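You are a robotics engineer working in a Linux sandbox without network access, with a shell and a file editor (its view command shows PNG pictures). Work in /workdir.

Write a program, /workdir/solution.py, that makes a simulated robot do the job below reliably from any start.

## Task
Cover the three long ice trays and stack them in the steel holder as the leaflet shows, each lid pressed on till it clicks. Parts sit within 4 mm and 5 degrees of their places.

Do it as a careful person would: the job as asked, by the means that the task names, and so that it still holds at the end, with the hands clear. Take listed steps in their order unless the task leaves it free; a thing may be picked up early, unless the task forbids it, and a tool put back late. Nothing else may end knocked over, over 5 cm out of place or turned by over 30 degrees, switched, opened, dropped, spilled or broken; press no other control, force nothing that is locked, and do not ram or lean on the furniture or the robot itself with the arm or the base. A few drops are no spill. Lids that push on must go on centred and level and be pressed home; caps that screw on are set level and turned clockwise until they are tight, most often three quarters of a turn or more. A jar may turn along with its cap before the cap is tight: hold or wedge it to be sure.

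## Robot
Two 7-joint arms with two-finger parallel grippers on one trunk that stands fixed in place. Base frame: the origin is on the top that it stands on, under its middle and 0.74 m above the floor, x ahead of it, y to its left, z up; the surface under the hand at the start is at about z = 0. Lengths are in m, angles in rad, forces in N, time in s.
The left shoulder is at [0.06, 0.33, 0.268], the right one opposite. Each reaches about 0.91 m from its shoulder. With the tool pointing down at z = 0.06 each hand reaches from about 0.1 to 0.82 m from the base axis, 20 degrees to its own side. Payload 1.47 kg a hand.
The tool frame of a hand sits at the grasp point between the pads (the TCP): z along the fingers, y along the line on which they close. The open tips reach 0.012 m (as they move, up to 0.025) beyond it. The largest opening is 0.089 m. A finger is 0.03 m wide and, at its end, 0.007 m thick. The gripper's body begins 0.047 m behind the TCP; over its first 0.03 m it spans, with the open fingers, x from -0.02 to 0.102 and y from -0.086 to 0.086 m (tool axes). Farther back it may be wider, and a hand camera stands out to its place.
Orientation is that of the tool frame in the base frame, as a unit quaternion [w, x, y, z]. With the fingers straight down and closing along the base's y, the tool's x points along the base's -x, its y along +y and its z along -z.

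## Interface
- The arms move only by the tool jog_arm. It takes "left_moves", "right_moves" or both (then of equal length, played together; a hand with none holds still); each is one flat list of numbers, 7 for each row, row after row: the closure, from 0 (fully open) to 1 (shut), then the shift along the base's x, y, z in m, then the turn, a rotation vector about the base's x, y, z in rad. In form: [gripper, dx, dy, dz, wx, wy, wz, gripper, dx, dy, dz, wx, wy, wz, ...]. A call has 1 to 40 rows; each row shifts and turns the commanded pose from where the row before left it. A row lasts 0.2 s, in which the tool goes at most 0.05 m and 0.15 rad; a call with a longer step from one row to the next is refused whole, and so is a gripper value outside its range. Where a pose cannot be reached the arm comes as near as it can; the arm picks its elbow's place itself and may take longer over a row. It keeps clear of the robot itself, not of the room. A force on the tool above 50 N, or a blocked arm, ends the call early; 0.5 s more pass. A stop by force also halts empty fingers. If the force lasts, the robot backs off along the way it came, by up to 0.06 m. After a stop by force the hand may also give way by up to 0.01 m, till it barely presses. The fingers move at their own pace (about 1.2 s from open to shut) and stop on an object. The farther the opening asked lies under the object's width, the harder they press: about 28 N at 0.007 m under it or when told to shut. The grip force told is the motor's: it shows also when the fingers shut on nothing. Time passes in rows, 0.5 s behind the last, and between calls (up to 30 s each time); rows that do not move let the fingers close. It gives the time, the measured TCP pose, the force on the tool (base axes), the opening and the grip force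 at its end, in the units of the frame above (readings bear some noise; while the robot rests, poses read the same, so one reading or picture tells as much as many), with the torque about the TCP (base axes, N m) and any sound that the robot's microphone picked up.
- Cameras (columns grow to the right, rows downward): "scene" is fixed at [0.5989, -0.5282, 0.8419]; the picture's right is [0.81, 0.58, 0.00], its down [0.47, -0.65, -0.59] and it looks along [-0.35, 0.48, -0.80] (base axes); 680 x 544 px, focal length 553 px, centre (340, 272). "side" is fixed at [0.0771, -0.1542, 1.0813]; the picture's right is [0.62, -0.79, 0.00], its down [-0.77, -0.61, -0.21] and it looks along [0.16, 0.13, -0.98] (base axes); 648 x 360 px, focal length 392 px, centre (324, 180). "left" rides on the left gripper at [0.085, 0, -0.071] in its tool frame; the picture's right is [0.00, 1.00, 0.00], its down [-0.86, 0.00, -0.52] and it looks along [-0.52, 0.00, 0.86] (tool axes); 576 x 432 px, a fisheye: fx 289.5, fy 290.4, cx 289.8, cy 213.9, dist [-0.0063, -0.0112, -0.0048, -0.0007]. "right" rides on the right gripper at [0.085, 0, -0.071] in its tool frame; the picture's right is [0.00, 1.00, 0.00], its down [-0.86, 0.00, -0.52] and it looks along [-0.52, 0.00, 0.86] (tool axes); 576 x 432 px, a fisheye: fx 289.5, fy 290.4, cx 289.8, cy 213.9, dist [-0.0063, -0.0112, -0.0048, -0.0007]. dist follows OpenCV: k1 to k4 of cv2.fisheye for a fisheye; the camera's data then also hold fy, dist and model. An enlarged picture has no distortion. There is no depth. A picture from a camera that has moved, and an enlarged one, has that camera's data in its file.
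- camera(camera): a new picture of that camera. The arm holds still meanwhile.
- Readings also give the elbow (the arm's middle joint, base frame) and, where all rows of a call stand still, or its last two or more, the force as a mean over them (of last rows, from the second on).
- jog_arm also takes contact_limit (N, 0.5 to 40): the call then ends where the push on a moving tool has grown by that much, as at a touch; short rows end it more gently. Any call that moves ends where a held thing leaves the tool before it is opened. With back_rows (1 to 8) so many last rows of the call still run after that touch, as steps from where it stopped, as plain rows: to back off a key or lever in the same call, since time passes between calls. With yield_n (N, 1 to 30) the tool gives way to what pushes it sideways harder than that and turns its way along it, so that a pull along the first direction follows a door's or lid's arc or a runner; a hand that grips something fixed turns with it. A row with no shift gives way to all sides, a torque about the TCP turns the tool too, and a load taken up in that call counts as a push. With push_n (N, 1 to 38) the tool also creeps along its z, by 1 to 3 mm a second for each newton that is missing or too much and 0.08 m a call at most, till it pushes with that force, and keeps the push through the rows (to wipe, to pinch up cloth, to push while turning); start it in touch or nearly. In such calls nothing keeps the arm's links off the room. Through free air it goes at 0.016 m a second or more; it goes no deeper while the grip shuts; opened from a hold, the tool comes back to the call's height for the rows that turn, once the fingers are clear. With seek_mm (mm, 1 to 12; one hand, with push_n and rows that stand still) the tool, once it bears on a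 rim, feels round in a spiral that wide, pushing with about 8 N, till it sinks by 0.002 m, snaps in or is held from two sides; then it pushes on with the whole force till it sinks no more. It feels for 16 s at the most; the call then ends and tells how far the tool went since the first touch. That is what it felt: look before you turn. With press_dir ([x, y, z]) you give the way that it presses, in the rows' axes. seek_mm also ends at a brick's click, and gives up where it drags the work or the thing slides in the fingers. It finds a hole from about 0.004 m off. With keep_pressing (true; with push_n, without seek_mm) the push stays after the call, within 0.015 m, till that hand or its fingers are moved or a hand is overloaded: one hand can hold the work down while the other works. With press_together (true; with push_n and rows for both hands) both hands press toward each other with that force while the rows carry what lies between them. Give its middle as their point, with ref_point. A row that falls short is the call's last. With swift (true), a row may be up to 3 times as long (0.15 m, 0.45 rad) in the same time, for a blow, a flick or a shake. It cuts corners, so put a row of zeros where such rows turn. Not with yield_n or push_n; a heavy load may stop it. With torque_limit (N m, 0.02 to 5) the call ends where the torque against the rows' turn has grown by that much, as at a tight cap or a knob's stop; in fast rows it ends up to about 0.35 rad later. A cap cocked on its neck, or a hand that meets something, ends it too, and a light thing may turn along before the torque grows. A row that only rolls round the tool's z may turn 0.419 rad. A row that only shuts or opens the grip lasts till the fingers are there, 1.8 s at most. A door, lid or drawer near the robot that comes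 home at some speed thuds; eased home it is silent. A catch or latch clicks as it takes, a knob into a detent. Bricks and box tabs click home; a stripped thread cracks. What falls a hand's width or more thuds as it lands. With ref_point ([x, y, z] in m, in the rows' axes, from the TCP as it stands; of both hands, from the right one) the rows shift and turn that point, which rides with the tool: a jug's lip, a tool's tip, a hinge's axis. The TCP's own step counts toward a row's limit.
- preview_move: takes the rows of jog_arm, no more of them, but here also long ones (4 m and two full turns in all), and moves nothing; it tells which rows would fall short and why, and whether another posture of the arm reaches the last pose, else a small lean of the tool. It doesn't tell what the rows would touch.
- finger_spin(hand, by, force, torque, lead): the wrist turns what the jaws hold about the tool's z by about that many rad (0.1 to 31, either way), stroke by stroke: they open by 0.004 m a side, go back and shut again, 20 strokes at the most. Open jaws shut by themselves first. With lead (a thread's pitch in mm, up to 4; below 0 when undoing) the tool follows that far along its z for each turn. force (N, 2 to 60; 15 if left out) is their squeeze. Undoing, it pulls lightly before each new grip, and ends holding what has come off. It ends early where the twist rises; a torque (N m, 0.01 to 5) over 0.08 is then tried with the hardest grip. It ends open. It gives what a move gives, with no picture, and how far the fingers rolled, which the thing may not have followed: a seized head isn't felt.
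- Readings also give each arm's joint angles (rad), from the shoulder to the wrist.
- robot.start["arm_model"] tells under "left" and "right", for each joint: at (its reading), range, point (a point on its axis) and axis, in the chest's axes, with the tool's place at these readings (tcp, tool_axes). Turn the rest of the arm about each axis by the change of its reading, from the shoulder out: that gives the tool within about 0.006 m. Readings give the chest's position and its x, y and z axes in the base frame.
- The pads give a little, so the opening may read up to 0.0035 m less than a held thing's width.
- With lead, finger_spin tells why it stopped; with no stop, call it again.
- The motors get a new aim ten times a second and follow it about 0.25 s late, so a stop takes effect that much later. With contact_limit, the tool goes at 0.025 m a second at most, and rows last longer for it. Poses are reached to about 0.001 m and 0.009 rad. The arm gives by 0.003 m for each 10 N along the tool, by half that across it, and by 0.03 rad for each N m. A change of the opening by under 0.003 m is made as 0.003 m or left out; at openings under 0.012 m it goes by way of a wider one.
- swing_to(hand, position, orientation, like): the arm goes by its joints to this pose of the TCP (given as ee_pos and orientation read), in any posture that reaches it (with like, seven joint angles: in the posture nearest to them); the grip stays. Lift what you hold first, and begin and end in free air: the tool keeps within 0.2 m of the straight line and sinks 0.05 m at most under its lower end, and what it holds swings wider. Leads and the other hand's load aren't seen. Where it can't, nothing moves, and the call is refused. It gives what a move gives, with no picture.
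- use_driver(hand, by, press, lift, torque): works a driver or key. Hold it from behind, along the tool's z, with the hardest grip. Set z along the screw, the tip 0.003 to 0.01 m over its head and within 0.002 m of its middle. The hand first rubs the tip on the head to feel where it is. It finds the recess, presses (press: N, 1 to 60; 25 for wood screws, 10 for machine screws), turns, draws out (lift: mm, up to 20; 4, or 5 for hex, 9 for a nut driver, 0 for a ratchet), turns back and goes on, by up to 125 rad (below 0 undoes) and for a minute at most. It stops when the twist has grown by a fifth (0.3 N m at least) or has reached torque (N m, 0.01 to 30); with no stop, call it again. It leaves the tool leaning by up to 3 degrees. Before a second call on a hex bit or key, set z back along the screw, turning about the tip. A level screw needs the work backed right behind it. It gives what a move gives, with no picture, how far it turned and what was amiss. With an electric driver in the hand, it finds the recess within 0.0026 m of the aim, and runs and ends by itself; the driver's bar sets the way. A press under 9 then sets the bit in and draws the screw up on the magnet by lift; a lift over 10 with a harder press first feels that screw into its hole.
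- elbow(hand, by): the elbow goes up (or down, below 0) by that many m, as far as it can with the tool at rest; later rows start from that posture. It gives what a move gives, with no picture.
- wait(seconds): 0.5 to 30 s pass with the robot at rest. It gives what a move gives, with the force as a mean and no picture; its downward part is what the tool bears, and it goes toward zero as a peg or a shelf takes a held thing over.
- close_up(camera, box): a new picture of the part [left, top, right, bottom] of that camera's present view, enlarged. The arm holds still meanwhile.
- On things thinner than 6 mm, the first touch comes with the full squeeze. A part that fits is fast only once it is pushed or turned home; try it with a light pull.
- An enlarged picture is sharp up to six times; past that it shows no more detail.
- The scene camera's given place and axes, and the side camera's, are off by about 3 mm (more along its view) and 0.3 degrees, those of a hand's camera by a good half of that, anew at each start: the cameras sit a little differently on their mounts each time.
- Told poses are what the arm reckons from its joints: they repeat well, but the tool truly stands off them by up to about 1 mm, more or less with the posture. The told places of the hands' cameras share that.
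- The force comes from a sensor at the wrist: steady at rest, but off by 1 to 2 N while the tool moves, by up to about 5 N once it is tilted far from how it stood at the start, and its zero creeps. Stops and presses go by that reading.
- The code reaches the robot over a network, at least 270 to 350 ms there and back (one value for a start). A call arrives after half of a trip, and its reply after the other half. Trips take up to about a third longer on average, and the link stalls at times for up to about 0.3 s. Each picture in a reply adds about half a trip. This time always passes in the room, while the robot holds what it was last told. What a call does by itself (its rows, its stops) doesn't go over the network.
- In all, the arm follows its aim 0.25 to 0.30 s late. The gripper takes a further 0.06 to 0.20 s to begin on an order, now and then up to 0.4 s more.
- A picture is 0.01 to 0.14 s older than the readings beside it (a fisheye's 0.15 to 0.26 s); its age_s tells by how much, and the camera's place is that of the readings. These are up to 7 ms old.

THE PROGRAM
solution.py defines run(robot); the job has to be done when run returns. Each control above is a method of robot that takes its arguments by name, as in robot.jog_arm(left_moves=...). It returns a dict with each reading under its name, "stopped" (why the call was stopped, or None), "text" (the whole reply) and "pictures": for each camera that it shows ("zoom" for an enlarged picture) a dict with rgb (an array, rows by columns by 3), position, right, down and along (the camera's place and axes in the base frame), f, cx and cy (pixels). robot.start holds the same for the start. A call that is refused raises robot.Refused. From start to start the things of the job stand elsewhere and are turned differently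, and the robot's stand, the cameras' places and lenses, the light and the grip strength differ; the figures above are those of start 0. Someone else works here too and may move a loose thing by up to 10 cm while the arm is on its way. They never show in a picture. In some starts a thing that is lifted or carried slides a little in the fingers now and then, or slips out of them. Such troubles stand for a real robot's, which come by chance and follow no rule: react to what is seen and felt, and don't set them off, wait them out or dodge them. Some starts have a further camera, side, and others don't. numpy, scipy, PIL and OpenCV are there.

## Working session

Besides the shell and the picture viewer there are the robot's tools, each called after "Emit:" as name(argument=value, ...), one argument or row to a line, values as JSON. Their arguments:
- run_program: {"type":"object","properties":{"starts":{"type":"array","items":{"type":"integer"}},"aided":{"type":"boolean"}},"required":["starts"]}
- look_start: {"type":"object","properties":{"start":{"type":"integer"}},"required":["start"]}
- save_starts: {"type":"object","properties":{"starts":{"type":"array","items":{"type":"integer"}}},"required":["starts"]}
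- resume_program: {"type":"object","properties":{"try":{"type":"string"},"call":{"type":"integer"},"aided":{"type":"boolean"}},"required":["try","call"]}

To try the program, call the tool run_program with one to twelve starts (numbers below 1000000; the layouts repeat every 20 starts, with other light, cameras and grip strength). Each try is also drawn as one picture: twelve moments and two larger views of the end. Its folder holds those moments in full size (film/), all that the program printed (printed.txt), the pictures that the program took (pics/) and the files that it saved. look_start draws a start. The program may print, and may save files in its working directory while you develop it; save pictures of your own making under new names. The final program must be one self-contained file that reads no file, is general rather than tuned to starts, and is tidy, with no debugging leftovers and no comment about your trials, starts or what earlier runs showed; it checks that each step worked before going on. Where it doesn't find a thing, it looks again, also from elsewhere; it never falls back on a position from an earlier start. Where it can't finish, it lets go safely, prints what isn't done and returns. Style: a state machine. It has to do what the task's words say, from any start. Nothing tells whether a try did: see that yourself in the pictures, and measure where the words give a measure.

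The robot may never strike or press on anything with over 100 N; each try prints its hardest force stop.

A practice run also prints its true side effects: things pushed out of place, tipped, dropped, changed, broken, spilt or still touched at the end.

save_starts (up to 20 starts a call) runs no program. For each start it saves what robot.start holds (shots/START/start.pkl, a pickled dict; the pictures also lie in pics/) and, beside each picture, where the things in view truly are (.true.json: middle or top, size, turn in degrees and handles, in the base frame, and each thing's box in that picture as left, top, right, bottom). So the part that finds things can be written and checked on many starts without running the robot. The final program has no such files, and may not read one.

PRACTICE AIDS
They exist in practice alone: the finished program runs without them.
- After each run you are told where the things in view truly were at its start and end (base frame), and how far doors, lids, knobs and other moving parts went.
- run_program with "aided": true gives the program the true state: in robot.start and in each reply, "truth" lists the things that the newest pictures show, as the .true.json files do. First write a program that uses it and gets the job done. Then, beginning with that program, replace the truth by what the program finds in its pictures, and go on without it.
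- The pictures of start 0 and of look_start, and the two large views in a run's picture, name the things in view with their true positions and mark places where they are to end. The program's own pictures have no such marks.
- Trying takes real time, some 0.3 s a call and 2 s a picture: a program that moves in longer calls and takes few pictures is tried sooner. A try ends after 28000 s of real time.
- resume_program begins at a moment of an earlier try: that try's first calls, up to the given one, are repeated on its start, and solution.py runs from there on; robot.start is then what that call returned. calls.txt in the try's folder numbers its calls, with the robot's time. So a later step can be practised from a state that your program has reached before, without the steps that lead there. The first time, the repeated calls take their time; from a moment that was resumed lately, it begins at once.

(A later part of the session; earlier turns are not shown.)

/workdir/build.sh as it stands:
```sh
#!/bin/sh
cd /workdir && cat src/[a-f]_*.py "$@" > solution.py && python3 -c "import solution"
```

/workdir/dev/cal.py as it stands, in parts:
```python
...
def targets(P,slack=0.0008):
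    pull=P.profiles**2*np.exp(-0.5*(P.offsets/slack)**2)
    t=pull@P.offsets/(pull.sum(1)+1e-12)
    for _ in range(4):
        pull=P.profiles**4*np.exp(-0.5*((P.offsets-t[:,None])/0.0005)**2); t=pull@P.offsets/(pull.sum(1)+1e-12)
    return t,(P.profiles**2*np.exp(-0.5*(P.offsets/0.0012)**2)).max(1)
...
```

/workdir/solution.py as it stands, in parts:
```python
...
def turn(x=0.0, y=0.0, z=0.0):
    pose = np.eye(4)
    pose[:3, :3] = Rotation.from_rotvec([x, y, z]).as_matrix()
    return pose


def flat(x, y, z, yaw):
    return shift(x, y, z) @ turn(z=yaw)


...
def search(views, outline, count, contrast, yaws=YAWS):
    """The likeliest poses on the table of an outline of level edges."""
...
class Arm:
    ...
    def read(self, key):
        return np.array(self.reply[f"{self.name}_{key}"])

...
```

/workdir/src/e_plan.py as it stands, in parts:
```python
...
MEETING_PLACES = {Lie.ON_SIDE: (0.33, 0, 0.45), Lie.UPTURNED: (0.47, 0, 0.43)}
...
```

```bash
cd /workdir && sed -n 860,1220p solution.py
```

```text
        """Go to the resting place; an arm whose wrist has flipped swings back into its usual posture."""
        place = self.viewpoint(0.3, 0.42, 0.36, 0.4)
        if distance(self.pose, place) > 0.01:
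            self.rise()
            if self.can_follow([place]):
                self.move(place)
            else:
                self.lift_clear()
        if distance(self.pose, place) > 0.01 or np.abs(self.joints - PARKED_JOINTS)[4:].max() > 1.4:
            *xyz, w = Rotation.from_matrix(place[:3, :3]).as_quat().tolist()
            self.reply = self.robot.swing_to(hand=self.name, position=place[:3, 3].tolist(), orientation=[w, *xyz],
                                             like=list(PARKED_JOINTS))

    def withdraw(self):
        """Free the fingers and park; shut fingers may be inside a part, so they open only afterwards."""
        self.load = None
        if 0.025 < self.gap < 0.06:
            self.grip(0.063)
        if self.pose[2, 2] > -0.6:
            self.jog(self.rows([self.pose @ STAND_OFF], 0.02))
        self.park()
        self.grip(FULL_GAP)

    def look(self, points):
        """An enlarged view of these points from the hand's fisheye camera."""
        lens, tool = self.robot.start["pictures"][self.name], self.pose
        local = apply(inverse(tool @ CAMERA @ LENS), points)
        aside = np.linalg.norm(local[:, :2], axis=1, keepdims=True)
        pixels = (lens["cx"], lens["cy"]) + lens["f"] * np.arctan2(aside, local[:, 2:]) * unit(local[:, :2])
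        size = np.array(lens["rgb"].shape[1::-1])
        low = np.clip(pixels.min(0), 0, size - 60)
        high = np.clip(pixels.max(0), low + 60, size)
        reply = self.robot.close_up(camera=self.name, box=[int(value) for value in (*low, *high)])
        hand = [Box(box.pose, box.half + 0.001) for box in placed(tool, hand_boxes(self.gap)[:-1])]
        return View(reply["pictures"]["zoom"], tool @ self.mount @ inverse(tool), hand)

    def calibrate(self):
        """Find how the camera sits on the hand, from where it sees the open fingers."""
        self.mount = np.eye(4)
        camera = self.pose @ CAMERA
        view = self.look(Box(self.pose, np.array([0.016, 0.062, 0.015])).corners())
        view.in_the_way = []
        fingers = fit(FINGERS, camera, [view], np.array([0.002] * 3 + [0.003] * 3), 0.008)
        if fingers.score > 0.7:
            self.mount = CAMERA @ inverse(fingers.pose) @ self.pose
        return fingers.score > 0.7


# ------------------------------------------------------------------ planning


@dataclass(frozen=True)
class Kind:
    """How one kind of part is handled."""
    shape: object      # its shape, given its width
    width: float
    squeeze: float     # the opening to ask for
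    held_gap: float    # the opening that results
    lean: float        # the preferred lean of the hand along the part
    depths: tuple      # heights of the fingertips over its middle, best first
    offset: float      # the preferred distance of the fingers from its middle
    scores: tuple      # the least scores of a fit to act on: lying, and in the hand


LIDS = Kind(lid_shape, 0.053, 0.038, 0.0385, 0.0, (-0.011, -0.009, -0.007, -0.005, -0.003, -0.001), 0.0, (0.43, 0.65))
TRAYS = Kind(tray_shape, 0.048, 0.0, 0.046, 0.2, (-0.012, -0.005), 0.0, (0.7, 0.65))
UPTURNED_TRAYS = Kind(upturned_tray_shape, 0.048, 0.0, 0.046, 0.0, (-0.012, -0.005), 0.021, (0.3, 0.4))
KINDS = {
    ("lid", Lie.UPRIGHT): LIDS,
    ("lid", Lie.UPTURNED): replace(LIDS, offset=0.021),
    ("tray", Lie.UPRIGHT): TRAYS,
    ("tray", Lie.UPTURNED): UPTURNED_TRAYS,
    ("tray", Lie.ON_SIDE): Kind(side_tray_shape, 0.04, 0.0, 0.038, 0.0, (-0.012, -0.005, 0.005), 0.021, (0.3, 0.4)),
}
OFFSETS = (0.0, 0.014, -0.014, 0.021, -0.021, 0.03, -0.03, 0.045, -0.045, 0.06, -0.06)
LEANS = (0.0, 0.1, 0.2, 0.35, 0.5, -0.15, -0.3, -0.45)
OPENINGS = (0.021, 0.014, 0.008)
ROBOT_STRIP = Box.between((-1, -1, 0), (0.09, 1, 0.1))
MEETING_PLACES = {Lie.ON_SIDE: (0.33, 0, 0.45), Lie.UPTURNED: (0.47, 0, 0.43)}


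@dataclass
class Grasp:
    arm: Arm
    part: Thing
    hold: np.ndarray   # the tool's pose in the part's frame
    opening: float
    put: np.ndarray    # the tool's pose with the part on its seat; None if, held so, it cannot go there


def holds(kind):
    """Ways to hold a part across its width, each with its cost."""
    for flip, offset, lean, depth in itertools.product(FLIPS, OFFSETS, LEANS, kind.depths):
        tips = flip @ shift(offset, 0, depth + 0.013 * abs(np.sin(lean)))
        hold = tips @ FINGERS_DOWN @ turn(y=lean) @ shift(z=-tip_reach(kind.held_gap))
        cost = ((abs(offset) - kind.offset) / 0.025) ** 2 + abs(lean - kind.lean) / 0.12
        yield cost + (depth - kind.depths[0]) / 0.002 + 1.5 * (lean < 0) + 3 * (offset > 0.02), hold


def free_opening(tool, kind, obstacles):
    """The widest opening with which the hand can come to this pose and shut, or None."""
    shutting = hand_boxes(kind.held_gap) + hand_boxes(kind.width + 0.002)[:4]
    if clearance(placed(tool, shutting), [TABLE, *obstacles]) < 0.001:
        return None
    for spare in OPENINGS:
        hand = hand_boxes(kind.width + spare)
        if all(clearance(placed(tool @ shift(z=-back), hand), obstacles) > 0.002 for back in (0, 0.03, 0.06)):
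            return kind.width + spare
    return None


def way_to_put(arm, place, hold, kind, obstacles, margin=0.0):
    """The tool's pose that puts a part, held so, in a place, either way round; or None."""
    hand = hand_boxes(kind.width + OPENINGS[1])
    for tool in sorted((place @ flip @ hold for flip in FLIPS), key=arm.strain):
        if arm.strain(tool) < 1.2 and clearance(placed(tool, hand), obstacles) > margin:
            return tool
    return None


def plan_grasp(arms, parts, kind, things, walls, seat, avoid):
    """The cheapest grasp of any of the parts that is clear and in reach, or None."""
    options = []
    for arm, part, (cost, hold) in itertools.product(arms, parts, holds(kind)):
        tool = part.pose @ hold
        if arm.strain(tool) < 1 and arm.side * tool[1, 3] > -0.2:
            tried = sum(distance(tool, pose) < 0.01 for pose in avoid)
            far = np.linalg.norm(tool[:3, 3] - arm.foot) > 0.5
            options.append((cost + 3 * arm.strain(tool) + 4 * tried + 6 * far + 3 * tilt_of(part.pose),
                            arm, part, hold))
    options.sort(key=lambda option: option[0])
    for direct in (True, False):
        previews = 0
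        for _, arm, part, hold in options:
            tool = part.pose @ hold
            put = way_to_put(arm, seat, hold, kind, walls, 0.005) if direct else tool
            if put is None or arm.strain(put) > 1:
                continue
            opening = free_opening(tool, kind, boxes_of(thing for thing in things if thing is not part))
            if opening is None:
                continue
            if arm.can_follow([above(tool @ STAND_OFF), tool @ STAND_OFF, tool, above(tool), above(put), put]):
                return Grasp(arm, part, hold, opening, put if direct else None)
            previews += 1
            if previews == 25:
                break
    return None


def plan_hand_over(giver, taker, given, lie, kind, walls, seat):
    """Where the giver offers a part on end, and the taker's grasp of it from another side; or None."""
    given = given if given[0, 0] < 0 else HALF_TURN @ given
    offered, taken = (flat(*MEETING_PLACES[lie], arm.side * lie.value / 2) @ turn(y=np.pi / 2) for arm in (giver, taker))
    if not giver.can_follow([offered @ given]):
        return None
    opening = kind.width + OPENINGS[0]
    hand = hand_boxes(opening)
    for _, hold in sorted(holds(kind), key=lambda option: option[0]):
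        tool, put = taken @ hold, way_to_put(taker, seat, hold, kind, walls, 0.005)
        if put is None or hold[0, 0] > 0 or clearance(placed(tool, hand), placed(offered @ given, hand)) < 0.006:
            continue
        if taker.can_follow([tool @ STAND_OFF, tool]) and taker.can_follow([above(put), put]):
            return offered @ given, Grasp(taker, Thing(kind.shape(), taken), hold, opening, put)
    return None


def plan_slide(arms, part, kind, things):
    """An arm, its pose on top of a hemmed-in part, and the shift that gives the part most room; or None."""
    obstacles = [ROBOT_STRIP, *boxes_of(thing for thing in things if thing is not part)]
    level = flat(*part.pose[:3, 3], yaw_of(part.pose))
    grasping = placed(FINGERS_DOWN @ shift(z=-0.018), hand_boxes(kind.width + OPENINGS[1]))

    def worth(slide):
        passed = [Box(shift(*share * slide) @ part.pose, part.shape.half - (0.025, 0.004, 0.005))
                  for share in (0.3, 0.6, 1)]
        if clearance(passed, obstacles) < -0.002:
            return -np.inf
        room = max(clearance(placed(shift(*slide) @ level @ flip, grasping), obstacles) for flip in FLIPS)
        return min(room, 0.008) - 0.04 * np.linalg.norm(slide)

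    slides = [length * (level @ turn(z=heading))[:3, 0]
              for length in np.arange(0.02, 0.19, 0.015) for heading in np.arange(16) * np.pi / 8]
    arms = sorted(arms, key=lambda arm: distance(level, shift(*arm.foot)))
    for slide, arm, lean, quarter in itertools.product(sorted(slides, key=worth)[:-5:-1], arms, LEANS, range(4)):
        tips = level @ flat(0, 0, part.shape.half[2], quarter * np.pi / 2)
        tool = tips @ FINGERS_DOWN @ turn(y=lean) @ shift(z=-tip_reach(PROBE_GAP))
        path = [above(tool @ STAND_OFF), tool @ STAND_OFF, tool, shift(*slide) @ tool]
        hand = [box for pose in path for box in placed(pose, hand_boxes(PROBE_GAP)[2:])]
        if arm.strain(tool) < 1 and clearance(hand, obstacles) > 0.004 and arm.can_follow(path):
            return arm, tool, shift(*slide)
    return None


def free_spot(arm, likely_holds, kind, things, boards):
    """The tool's pose that lays the held part on level, open ground where it is easy to take."""
    obstacles, half = boxes_of(things), kind.shape().half
    places = [board.pose @ shift(y=y, z=max(box.corners()[:, 2].max() for box in board.shape.boxes[::3]))
              for board in boards for y in np.arange(-0.08, 0.081, 0.01)]
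    places += [flat(x, y, 0, yaw) for x in np.arange(0.24, 0.37, 0.02) for y in np.arange(-0.3, 0.31, 0.02)
               for yaw in np.arange(4) * np.pi / 4]
    places.sort(key=lambda place: distance(place, shift(0.34, arm.side * 0.27)))
    for hold, ground in itertools.product(likely_holds, places):
        place = ground @ shift(z=half[2])
        if clearance([Box(place, half + (0.008, 0.01, -0.002))], obstacles) > 0:
            tool = way_to_put(arm, place, hold, kind, obstacles, 0.002)
            if tool is not None and arm.can_follow([above(tool), tool]):
                return tool
    return None


# ------------------------------------------------------------------ the job

LEAFLET_ORDER = ("black tray", "lid", "red tray", "lid", "teal tray", "lid")
SEAT_HEIGHTS = (0.028, 0.0465, 0.0705, 0.089, 0.113, 0.1315)
VIEWPOINTS = (((0.3, 0.42, 0.36, 0.4), (0.48, 0.34, 0.35, 0.4), (0.46, 0.06, 0.34, 0.1), (0.22, 0.08, 0.34, 0.1)),
              ((0.28, 0.3, 0.38, 0.2), (0.44, 0.44, 0.36, 0.3), (0.42, 0.14, 0.36, 0.1), (0.3, 0.02, 0.34, 0.0)))
MOST_SETBACKS = 20


class State(Enum):
    PREPARE = auto()
    SURVEY = auto()
    PLAN = auto()
    SLIDE = auto()
    SIGHT_HOLDER = auto()
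    APPROACH = auto()
    PICK = auto()
    HAND_OVER = auto()
    CARRY = auto()
    INSERT = auto()
    SET_DOWN = auto()
    CHECK_TRAY = auto()
    CENTRE_TRAY = auto()
    PRESS_LID = auto()
    ADVANCE = auto()
    RETAKE = auto()
    SEARCH_HOLDER = auto()
    SET_ASIDE = auto()
    RECOVER = auto()
    GIVE_UP = auto()
    END = auto()


def surroundings(thing, margin):
    """Corners of the space round a thing, to aim a picture at."""
    corners = np.concatenate([box.corners() for box in thing.shape.boxes])
    extra = (margin, margin, 0)
    return apply(thing.pose, Box.between(corners.min(0) - extra, corners.max(0) + extra).corners())


class Job:
    """Each state is the method of the same name, and gives the state that follows."""

    def __init__(self, robot):
        self.robot = robot
        self.arms = [Arm(robot, "left"), Arm(robot, "right")]
        self.holder = None
        self.views, self.boards, self.leaflets, self.loose = [], [], [], []
        self.stack = []          # the finished parts, posed in the holder's frame
        self.grasp = None
        self.hold = None         # the tool's pose in the frame of the part that it holds
        self.lie = Lie.UPRIGHT   # how that part lies in its frame
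        self.goal = None         # the tool's pose with that part on its seat
        self.astray = False      # whether the wanted part may have got into the holder unfinished
        self.failed_grasps = []
        self.surveys = self.setbacks = self.repeats = self.retakes = 0

    def run(self):
        state = State.PREPARE
        while state is not State.END:
            try:
                state = getattr(self, state.name.lower())()
            except (Trouble, self.robot.Refused) as trouble:
                print(f"{state.name.lower()}: {trouble}")
                self.repeats += 1
                state = State.RECOVER

    # what is known

    @property
    def undone(self):
        return LEAFLET_ORDER[len(self.stack):]

    @property
    def wanted(self):
        return self.undone[0]

    @property
    def shape(self):
        return LID if self.wanted == "lid" else TRAY

    @property
    def kind(self):
        return KINDS[self.wanted.split()[-1], self.lie]

    @property
    def other_arm(self):
        return self.arms[self.arm is self.arms[0]]

    @property
    def seat(self):
        """Where the wanted part belongs: a lid right on its tray, a tray near the holder's middle."""
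        x, y, *_, yaw = move_between(shift(), self.stack[-1].pose) if self.stack else np.zeros(6)
        share = 1 if self.shape is LID else 0.5
        return at_height(self.holder.pose @ flat(share * x, share * y, 0, share * yaw), SEAT_HEIGHTS[len(self.stack)])

    def candidates(self):
        return [part for part in self.loose if part.name == self.wanted]

    def stacked(self):
        return [Thing(part.shape, self.holder.pose @ part.pose) for part in self.stack]

    def things(self):
        return [self.holder, *self.boards, *self.leaflets, *self.loose, *self.stacked()]

    def walls(self):
        """What a hand in the holder has to keep clear of."""
        return boxes_of([self.holder, *self.leaflets])

    def filled_holder(self, count):
        """The holder's shape with so many parts in it."""
        parts = [Box(shift(z=z), (LID if name == "lid" else TRAY).half + (0, 0.003, 0))
                 for name, z in zip(LEAFLET_ORDER[:count], SEAT_HEIGHTS)]
        return Shape(HOLDER.edges, HOLDER.boxes + parts, HOLDER.likelihood)

    def doubted(self, seen, least_score):
        """Whether a fit is too weak to act on; less is asked of one that new surveys keep leading to."""
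        return seen.score < least_score - 0.05 * np.clip(self.repeats - 1, 0, 3)

    # measuring

    def scan(self, arm, viewpoints):
        """Views of this arm's side of the table; the slanting ones show the clear lids."""
        self.arm, views = arm, []
        for viewpoint in viewpoints:
            target = arm.viewpoint(*viewpoint)
            if not arm.can_follow([target]):
                continue
            arm.move(target)
            for x, y in itertools.product((0.21, 0.45), (0.13, 0.43)):
                tile = Box(shift(x, arm.side * y, 0.02), np.array([0.14, 0.16, 0]))
                if unit(apply(inverse(target @ CAMERA @ LENS), tile.pose[:3, 3]))[2] > 0.6:
                    views.append(arm.look(tile.corners()))
        arm.park()
        return views

    def look_at_load(self):
        """The held part as it should lie in the fingers, and a view of it."""
        part = Thing(self.kind.shape(self.arm.gap), self.arm.pose @ inverse(self.hold))
        return part, self.arm.look(surroundings(part, 0.015))

    def measure_hold(self):
        part, view = self.look_at_load()
        fingertips = self.arm.pose @ shift(z=0.018)
        seen = fit_held(part.shape, part.pose, view, fingertips)
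        if self.kind is UPTURNED_TRAYS:
            upright = fit_held(tray_shape(self.arm.gap), part.pose, view, fingertips)
            if upright.score > 0.6:
                seen, self.lie = upright, Lie.UPRIGHT
        if self.doubted(seen, self.kind.scores[1]):
```

```bash
cd /workdir && sed -n 1220,1580p solution.py; awk 'length>120{print FILENAME": "FNR}' src/*.py
```

```text
        if self.doubted(seen, self.kind.scores[1]):
            raise Trouble(f"the {self.wanted} does not show in the hand as it should")
        self.hold = inverse(seen.pose) @ self.arm.pose

    def measure_holder(self, arm, count):
        """Look down into the holder with an empty hand; gives the view."""
        view = arm.look(surroundings(self.holder, 0.005))
        near, far = (fit(self.filled_holder(count), self.holder.pose, [view], LEVEL * share, reach)
                     for share, reach in ((0.25, 0.003), (0.5, 0.007)))
        seen = far if far.score > near.score + 0.08 else near
        if self.doubted(seen, 0.4):
            raise Trouble("the holder is not where it was")
        self.holder.pose = at_height(seen.pose, 0)
        return view

    def fit_seated_tray(self, index, view):
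        seat = self.holder.pose @ shift(z=SEAT_HEIGHTS[index])
        return fit(TRAY, seat, [view], np.array([0.003, 0.003, 0.001, 0.02, 0.02, 0.02]), 0.008, self.holder.boxes())

    def measure_tray(self, index, view):
        """The pose, in the holder's frame, of the tray that should be on this seat."""
        seen = self.fit_seated_tray(index, view)
        if self.doubted(seen, 0.6):
            raise Trouble(f"the {LEAFLET_ORDER[index]} is not in the holder as it should be")
        return inverse(self.holder.pose) @ seen.pose

    def measure_seat(self, grasp):
        """Measure the seat with the hand that will put the part in, standing as it will then."""
        grasp.arm.move(above(grasp.put))
        view = self.measure_holder(grasp.arm, len(self.stack))
        if self.shape is LID:
            self.stack[-1].pose = self.measure_tray(len(self.stack) - 1, view)

    # handling

    def choose_grasp(self, parts, things):
        """Get ready to take one of the parts from among the things; tells whether there is a way."""
        self.lie = parts[0].lie
        grasp = plan_grasp(self.arms, parts, self.kind, things, self.walls(), self.seat, self.failed_grasps)
        if grasp:
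            grasp.arm.grip(grasp.opening)
            self.adopt(grasp)
        return grasp is not None

    def choose_grasp_on_seat(self, height=0.0, lie=Lie.UPRIGHT):
        part = Thing(self.shape, shift(z=height) @ self.seat, lie=lie)
        if not self.choose_grasp([part], [self.holder, *self.loose]):
            raise Trouble("there is no way into the holder")

    def adopt(self, grasp):
        self.grasp, self.arm, self.hold, self.goal = grasp, grasp.arm, grasp.hold, grasp.put

    def take(self, tool):
        """Grip the wanted part; the opening tells for sure how a fallen tray lies."""
        self.arm.close_round(tool, self.kind.squeeze)
        if self.shape is TRAY and self.lie is not Lie.UPRIGHT:
            self.lie = Lie.ON_SIDE if self.arm.gap < 0.042 else Lie.UPTURNED
        if not self.arm.holds(self.kind):
            raise Trouble(f"the fingers missed the {self.wanted}")
        self.arm.load, self.astray = self.kind, True

    def feel_lid(self, gap, height):
        """How far above this height over the seat the fingertips, so far apart, meet the lid."""
        hold = shift(z=height + tip_reach(gap)) @ FINGERS_DOWN
        tool = min((self.seat @ flip @ hold for flip in FLIPS),
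                   key=lambda each: np.linalg.norm(move_between(self.arm.pose, each)))
        self.arm.move(at_height(self.arm.pose, max(self.arm.pose[2, 3], tool[2, 3] + 0.03)), step=0.01)
        self.arm.grip(gap)
        self.arm.move(at_height(tool, self.arm.pose[2, 3]), within=0.001)
        if not self.arm.touch(shift(z=0.014) @ tool, 3):
            self.arm.touch(shift(z=-0.005) @ tool, 3, step=0.0015)
        return self.arm.pose[2, 3] - tool[2, 3]

    def count_retake(self):
        self.retakes += 1
        if self.retakes % 4 == 0:
            raise Trouble(f"the {self.wanted} does not go onto its seat")

    def leave_bare_tray(self):
        """No lid is on the tray after all; gives the state that fetches one."""
        self.astray = False
        self.arm.withdraw()
        return State.PLAN

    def let_go(self):
        self.arm.grip(self.kind.width + OPENINGS[1])

    def lay_down(self):
        """Lower the held part on a slant, so that it comes to lie flat even if its longer end hangs."""
        self.arm.lift_clear()
        tool = free_spot(self.arm, (self.hold, self.grasp.hold), self.kind, self.things(), self.boards)
        if tool is None:
            tool = self.grasp.part.pose @ self.grasp.hold
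        overhang = np.clip(3 * inverse(self.grasp.hold)[0, 3], -0.05, 0.05)
        start = above(tool @ shift(x=overhang))
        self.arm.jog(self.arm.rows([at_height(start, CLEAR_HEIGHT)], 0.04))
        self.arm.move(start)
        self.arm.touch(shift(z=0.015) @ tool, 10)
        self.arm.touch(shift(z=-0.001) @ tool, 4, step=0.0015, tries=1)
        self.let_go()
        self.astray = False

    def onward(self):
        """The state that deals with the part just taken."""
        if self.lie is not Lie.UPRIGHT:
            return State.HAND_OVER
        return State.SET_ASIDE if self.goal is None else State.CARRY

    # states

    def prepare(self):
        for arm in self.arms:
            arm.park()
        for arm in self.arms:
            for viewpoint in VIEWPOINTS[1]:
                if arm.calibrate():
                    break
                arm.move(arm.viewpoint(*viewpoint))
            arm.park()
        return State.SURVEY

    def survey(self):
        viewpoints = VIEWPOINTS[self.surveys % 2]
        self.surveys += 1
        self.views = views = [view for arm in self.arms for view in self.scan(arm, viewpoints)]
        found = find_holder(views, self.filled_holder(len(self.stack)))
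        if not found or found[0].score < 0.4:
            raise Trouble("the holder is not to be seen")
        self.holder = Thing(HOLDER, at_height(found[0].pose, 0))
        solid = boxes_of([self.holder, *self.stacked()])
        full_holder = placed(self.holder.pose, self.filled_holder(len(LEAFLET_ORDER)).boxes)
        self.loose = best_apart(find_trays(views, 0.026, solid), len(self.undone) // 2, full_holder)
        if self.shape is TRAY and not self.candidates():
            taken = full_holder + boxes_of(self.loose)
            fallen = find_fallen_trays(views, taken)
            self.loose += best_apart([tray for tray in fallen if tray.name == self.wanted], 1, taken)
        solid += boxes_of(self.loose)
        self.boards, self.leaflets = find_boards(views, solid), find_leaflets(views, solid)
        lids = find_lids(views, 0.018, solid)
        self.loose += (best_apart([lid for lid in lids if lid.score > 0.48], self.undone.count("lid"), solid)
                       or best_apart(lids, min(self.repeats, 1), solid + boxes_of(self.boards)))
        self.loose = [grounded(part) for part in self.loose]
        unsure = self.shape is LID or not self.candidates()
        return State.SEARCH_HOLDER if unsure and self.astray else State.PLAN

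    def plan(self):
        if not self.candidates():
            self.astray = self.repeats > 1
            raise Trouble(f"no {self.wanted} is to be seen")
        if not self.choose_grasp(self.candidates(), self.things()):
            return State.SLIDE
        return State.APPROACH if self.goal is None else State.SIGHT_HOLDER

    def slide(self):
        """Draw a part that the fingers cannot get round into the open, under the fingertips."""
        plan = plan_slide(self.arms, self.candidates()[0], self.kind, self.things())
        if plan is None:
            raise Trouble(f"there is no way to take the {self.wanted}")
        self.arm, tool, slide = plan
        self.arm.grip(PROBE_GAP)
        self.arm.come_near(tool)
        if self.arm.touch(shift(z=-0.018) @ tool, 3, step=0.003):
            self.arm.jog(self.arm.rows([slide @ self.arm.pose], 0.005), push_n=5, press_dir=[0, 0, -1],
                         contact_limit=14)
        raise Trouble(f"the {self.wanted} had to be drawn into the open")

    def sight_holder(self):
        self.measure_seat(self.grasp)
        return State.APPROACH

    def approach(self):
        part = self.grasp.part
        self.arm.come_near(part.pose @ self.hold)
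        view = self.arm.look(surroundings(part, 0.025))
        seen = fit(self.kind.shape(), part.pose, [view], np.array([0.004, 0.004, 0.0003, 0.005, 0.005, 0.02]), 0.01,
                   boxes_of([self.holder, *self.stacked()]))
        if self.doubted(seen, self.kind.scores[0]):
            raise Trouble(f"the {self.wanted} is not where it was")
        part.pose = seen.pose
        return State.PICK

    def pick(self):
        tool = self.grasp.part.pose @ self.hold
        self.failed_grasps.append(tool)
        self.arm.move(tool @ shift(z=-0.05), within=0.001)
        self.take(tool)
        self.loose.remove(self.grasp.part)
        self.arm.rise()
        self.failed_grasps.pop()
        return self.onward()

    def hand_over(self):
        """Turn a fallen part by passing it to the other hand; a tray from its side may need it twice."""
        giver, taker = self.arm, self.other_arm
        giver.lift_clear()
        giver.park()
        self.measure_hold()
        if self.lie is Lie.UPRIGHT:
            return self.onward()
        kind = LIDS if self.shape is LID else TRAYS
        plan = plan_hand_over(giver, taker, self.hold, self.lie, kind, self.walls(), self.seat)
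        if plan is None:
            raise Trouble(f"there is no way to turn the {self.wanted} over")
        offer, grasp = plan
        taker.grip(grasp.opening)
        self.measure_seat(grasp)
        taker.park()
        giver.move(offer)
        taker.move(grasp.part.pose @ grasp.hold @ STAND_OFF)
        taker.close_round(grasp.part.pose @ grasp.hold, 0.92 * kind.squeeze)
        if not taker.holds(kind, spare=0.012):
            raise Trouble(f"the other hand missed the {self.wanted}")
        taker.load, self.lie = kind, Lie.UPTURNED if self.lie is Lie.ON_SIDE else Lie.UPRIGHT
        self.adopt(replace(grasp, part=self.grasp.part))
        giver.withdraw()
        taker.park()
        return self.onward()

    def carry(self):
        """Bring the part over the holder, and see on the way that the holder still stands there."""
        over = above(self.goal)
        beside = min((over @ shift(y=y) for y in (0.12, -0.12)),
                     key=lambda each: (not self.arm.can_follow([each]), distance(each, shift(*self.arm.foot))))
        self.arm.move(beside)
        view = self.arm.look(surroundings(self.holder, 0.005))
        view.in_the_way += placed(beside @ inverse(self.hold), self.kind.shape(self.arm.gap + 0.004).boxes)
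        if self.doubted(fit(self.filled_holder(len(self.stack)), self.holder.pose, [view], LEVEL / 4, 0.004), 0.32):
            raise Trouble("the holder is not where it was")
        self.measure_hold()
        goal = way_to_put(self.arm, self.seat, self.hold, self.kind, self.walls())
        if goal is None or not self.arm.can_follow([above(goal), goal]):
            raise Trouble(f"the {self.wanted} has shifted too far in the fingers")
        self.goal = goal
        height = max(TRAVEL_HEIGHT, goal[2, 3] - self.seat[2, 3] + self.kind.shape().half[2] + 0.15)
        self.arm.move(at_height(shift(*(beside - over)[:3, 3]) @ goal, height))
        self.arm.move(at_height(goal, height), within=0.0005)
        return State.INSERT

    def insert(self):
        part, view = self.look_at_load()
        if self.retakes < 2 and Probes(part.shape, part.pose, [view], 0.003).score() < 0.5:
            self.count_retake()
            return State.CARRY
        self.arm.heard_click = False
        for force in (5, 9):
            self.arm.touch(shift(z=0.016) @ self.goal, force, tries=4)
            if self.arm.pose[2, 3] - self.goal[2, 3] < 0.02:
                return State.SET_DOWN
        raise Trouble(f"the {self.wanted} did not go down into the holder")

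    def set_down(self):
        self.arm.move(at_height(self.goal, max(self.arm.pose[2, 3], self.goal[2, 3] + 0.006)), within=0.0004)
        if not self.arm.touch(shift(z=-0.008) @ self.goal, 4, step=0.0015, tries=5):
            raise Trouble(f"the {self.wanted} came to rest on nothing")
        self.let_go()
        return State.PRESS_LID if self.shape is LID else State.CHECK_TRAY

    def check_tray(self):
        level = len(self.stack)
        self.arm.rise()
        pose = self.measure_tray(level, self.measure_holder(self.arm, level + 1))
        x, y, z, *turns = np.abs(move_between(shift(z=SEAT_HEIGHTS[level]), pose))
        miss = max(np.hypot(x, y), z, 0.08 * max(turns))
        if miss < (0.0015 if self.retakes < 2 else 0.003):
            self.stack.append(Thing(TRAY, pose))
            return State.ADVANCE
        stands = self.holder.pose @ flat(*pose[:2, 3], SEAT_HEIGHTS[level], yaw_of(pose))
        self.hold = inverse(stands) @ self.goal
        return State.CENTRE_TRAY

    def centre_tray(self):
        """Take the tray again as it was let go, to shift it by what it is off."""
        self.count_retake()
        self.take(self.goal)
        self.goal = self.seat @ self.hold
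        return State.SET_DOWN

    def press_lid(self):
        """Feel for the lid's middle and press till it clicks; a rim that stands high shows an upturned lid."""
        rim = self.feel_lid(0.044, 0.0065) if self.setbacks or self.retakes else 0.0
        height = self.feel_lid(PROBE_GAP, 0.004)
        if height < -0.002 and rim < 0.003:
            return self.leave_bare_tray()
        lie = Lie.UPTURNED if rim - height > 0.003 else Lie.UPRIGHT
        if lie is Lie.UPRIGHT and height < 0.004 and self.arm.press_till_click():
            self.stack.append(Thing(LID, inverse(self.holder.pose) @ self.seat))
            return State.ADVANCE
        self.arm.park()
        self.choose_grasp_on_seat(max(rim, height), lie)
        return State.RETAKE

    def retake(self):
        """Lift a part that is not home out of the holder, to put it in anew."""
        self.count_retake()
        tool = self.grasp.part.pose @ self.hold
        self.arm.move(at_height(tool, max(TRAVEL_HEIGHT, tool[2, 3] + 0.04)))
        self.failed_grasps.append(tool)
        self.take(tool)
        if self.shape is LID and abs(self.arm.gap - TRAYS.held_gap) < 0.003:
            return self.leave_bare_tray()
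        self.arm.lift_clear()
        self.failed_grasps.pop()
        return self.onward()

    def advance(self):
        self.astray, self.failed_grasps, self.repeats, self.retakes = False, [], 0, 0
        self.arm.park()
        if self.undone:
            return State.PLAN
        print("All three trays are covered and stacked.")
        return State.END

    def search_holder(self):
        """A part that is nowhere on the table may lie on top of the holder, or in it."""
        perched = find_perched(self.shape, self.views, self.holder, self.seat[2, 3]) if self.retakes % 4 < 3 else []
        if perched and (self.choose_grasp(perched, self.things()) or self.choose_grasp(perched, [self.holder])):
            return State.RETAKE
        self.choose_grasp_on_seat()
        self.arm.move(above(self.seat @ self.hold))
        view = self.measure_holder(self.arm, len(self.stack) + 1)
        self.arm.heard_click = False
        if self.shape is LID:
            return State.PRESS_LID
        if not self.doubted(self.fit_seated_tray(len(self.stack), view), 0.6):
            return State.CHECK_TRAY
        self.choose_grasp_on_seat(0.003, Lie.UPTURNED)
        return State.RETAKE

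    def set_aside(self):
        """Lay the held part down, to take it anew in a better way."""
        self.lay_down()
        return State.RECOVER

    def recover(self):
        self.setbacks += 1
        if self.setbacks > MOST_SETBACKS:
            return State.GIVE_UP
        self.other_arm.withdraw()
        if self.arm.load:
            if self.arm.holds(self.arm.load):
                return State.SET_ASIDE
            self.astray = distance(at_height(self.arm.pose, 0), self.holder.pose) < 0.2
        self.arm.withdraw()
        return State.SURVEY if self.undone else State.ADVANCE

    def give_up(self):
        steps = [self.lay_down] if self.arm.load and self.arm.holds(self.arm.load) else []
        for step in (self.other_arm.withdraw, *steps, self.arm.withdraw):
            try:
                step()
            except (Trouble, self.robot.Refused) as trouble:
                print(f"give_up: {trouble}")
        print("Not done:", ", ".join(self.undone))
        return State.END


def run(robot):
    Job(robot).run()
src/e_plan.py: 107
```

```bash
cd /workdir && sed -n 105,109p src/e_plan.py && python - <<'E'
p='src/e_plan.py'
s=open(p).read()
a="""    offered, taken = (flat(*MEETING_PLACES[lie], arm.side * lie.value / 2) @ turn(y=np.pi / 2) for arm in (giver, taker))
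"""
b="""    offered, taken = (flat(*MEETING_PLACES[lie], arm.side * lie.value / 2) @ turn(y=np.pi / 2)
                      for arm in (giver, taker))
"""
assert a in s
open(p,'w').write(s.replace(a,b))
E
./build.sh && awk 'length>120' solution.py | wc -l; python -m pyflakes solution.py 2>&1 | head; python - <<'E'
import re,ast
s=open('/workdir/solution.py').read()
t=ast.parse(s)
names=[]
for n in ast.walk(t):
    if isinstance(n,(ast.FunctionDef,ast.ClassDef)): names.append(n.name)
for n in t.body:
    if isinstance(n,ast.Assign):
        for x in ast.walk(n.targets[0]):
            if isinstance(x,ast.Name): names.append(x.id)
for n in set(names):
    if len(re.findall(r'\b'+n+r'\b',s))<2 and not re.search(r'State\.'+n.upper(),s): print('unused',n)
E
```

```text
    """Where the giver offers a part on end, and the taker's grasp of it from another side; or None."""
    given = given if given[0, 0] < 0 else HALF_TURN @ given
    offered, taken = (flat(*MEETING_PLACES[lie], arm.side * lie.value / 2) @ turn(y=np.pi / 2) for arm in (giver, taker))
    if not giver.can_follow([offered @ given]):
        return None
0
python3.13: No module named pyflakes
```

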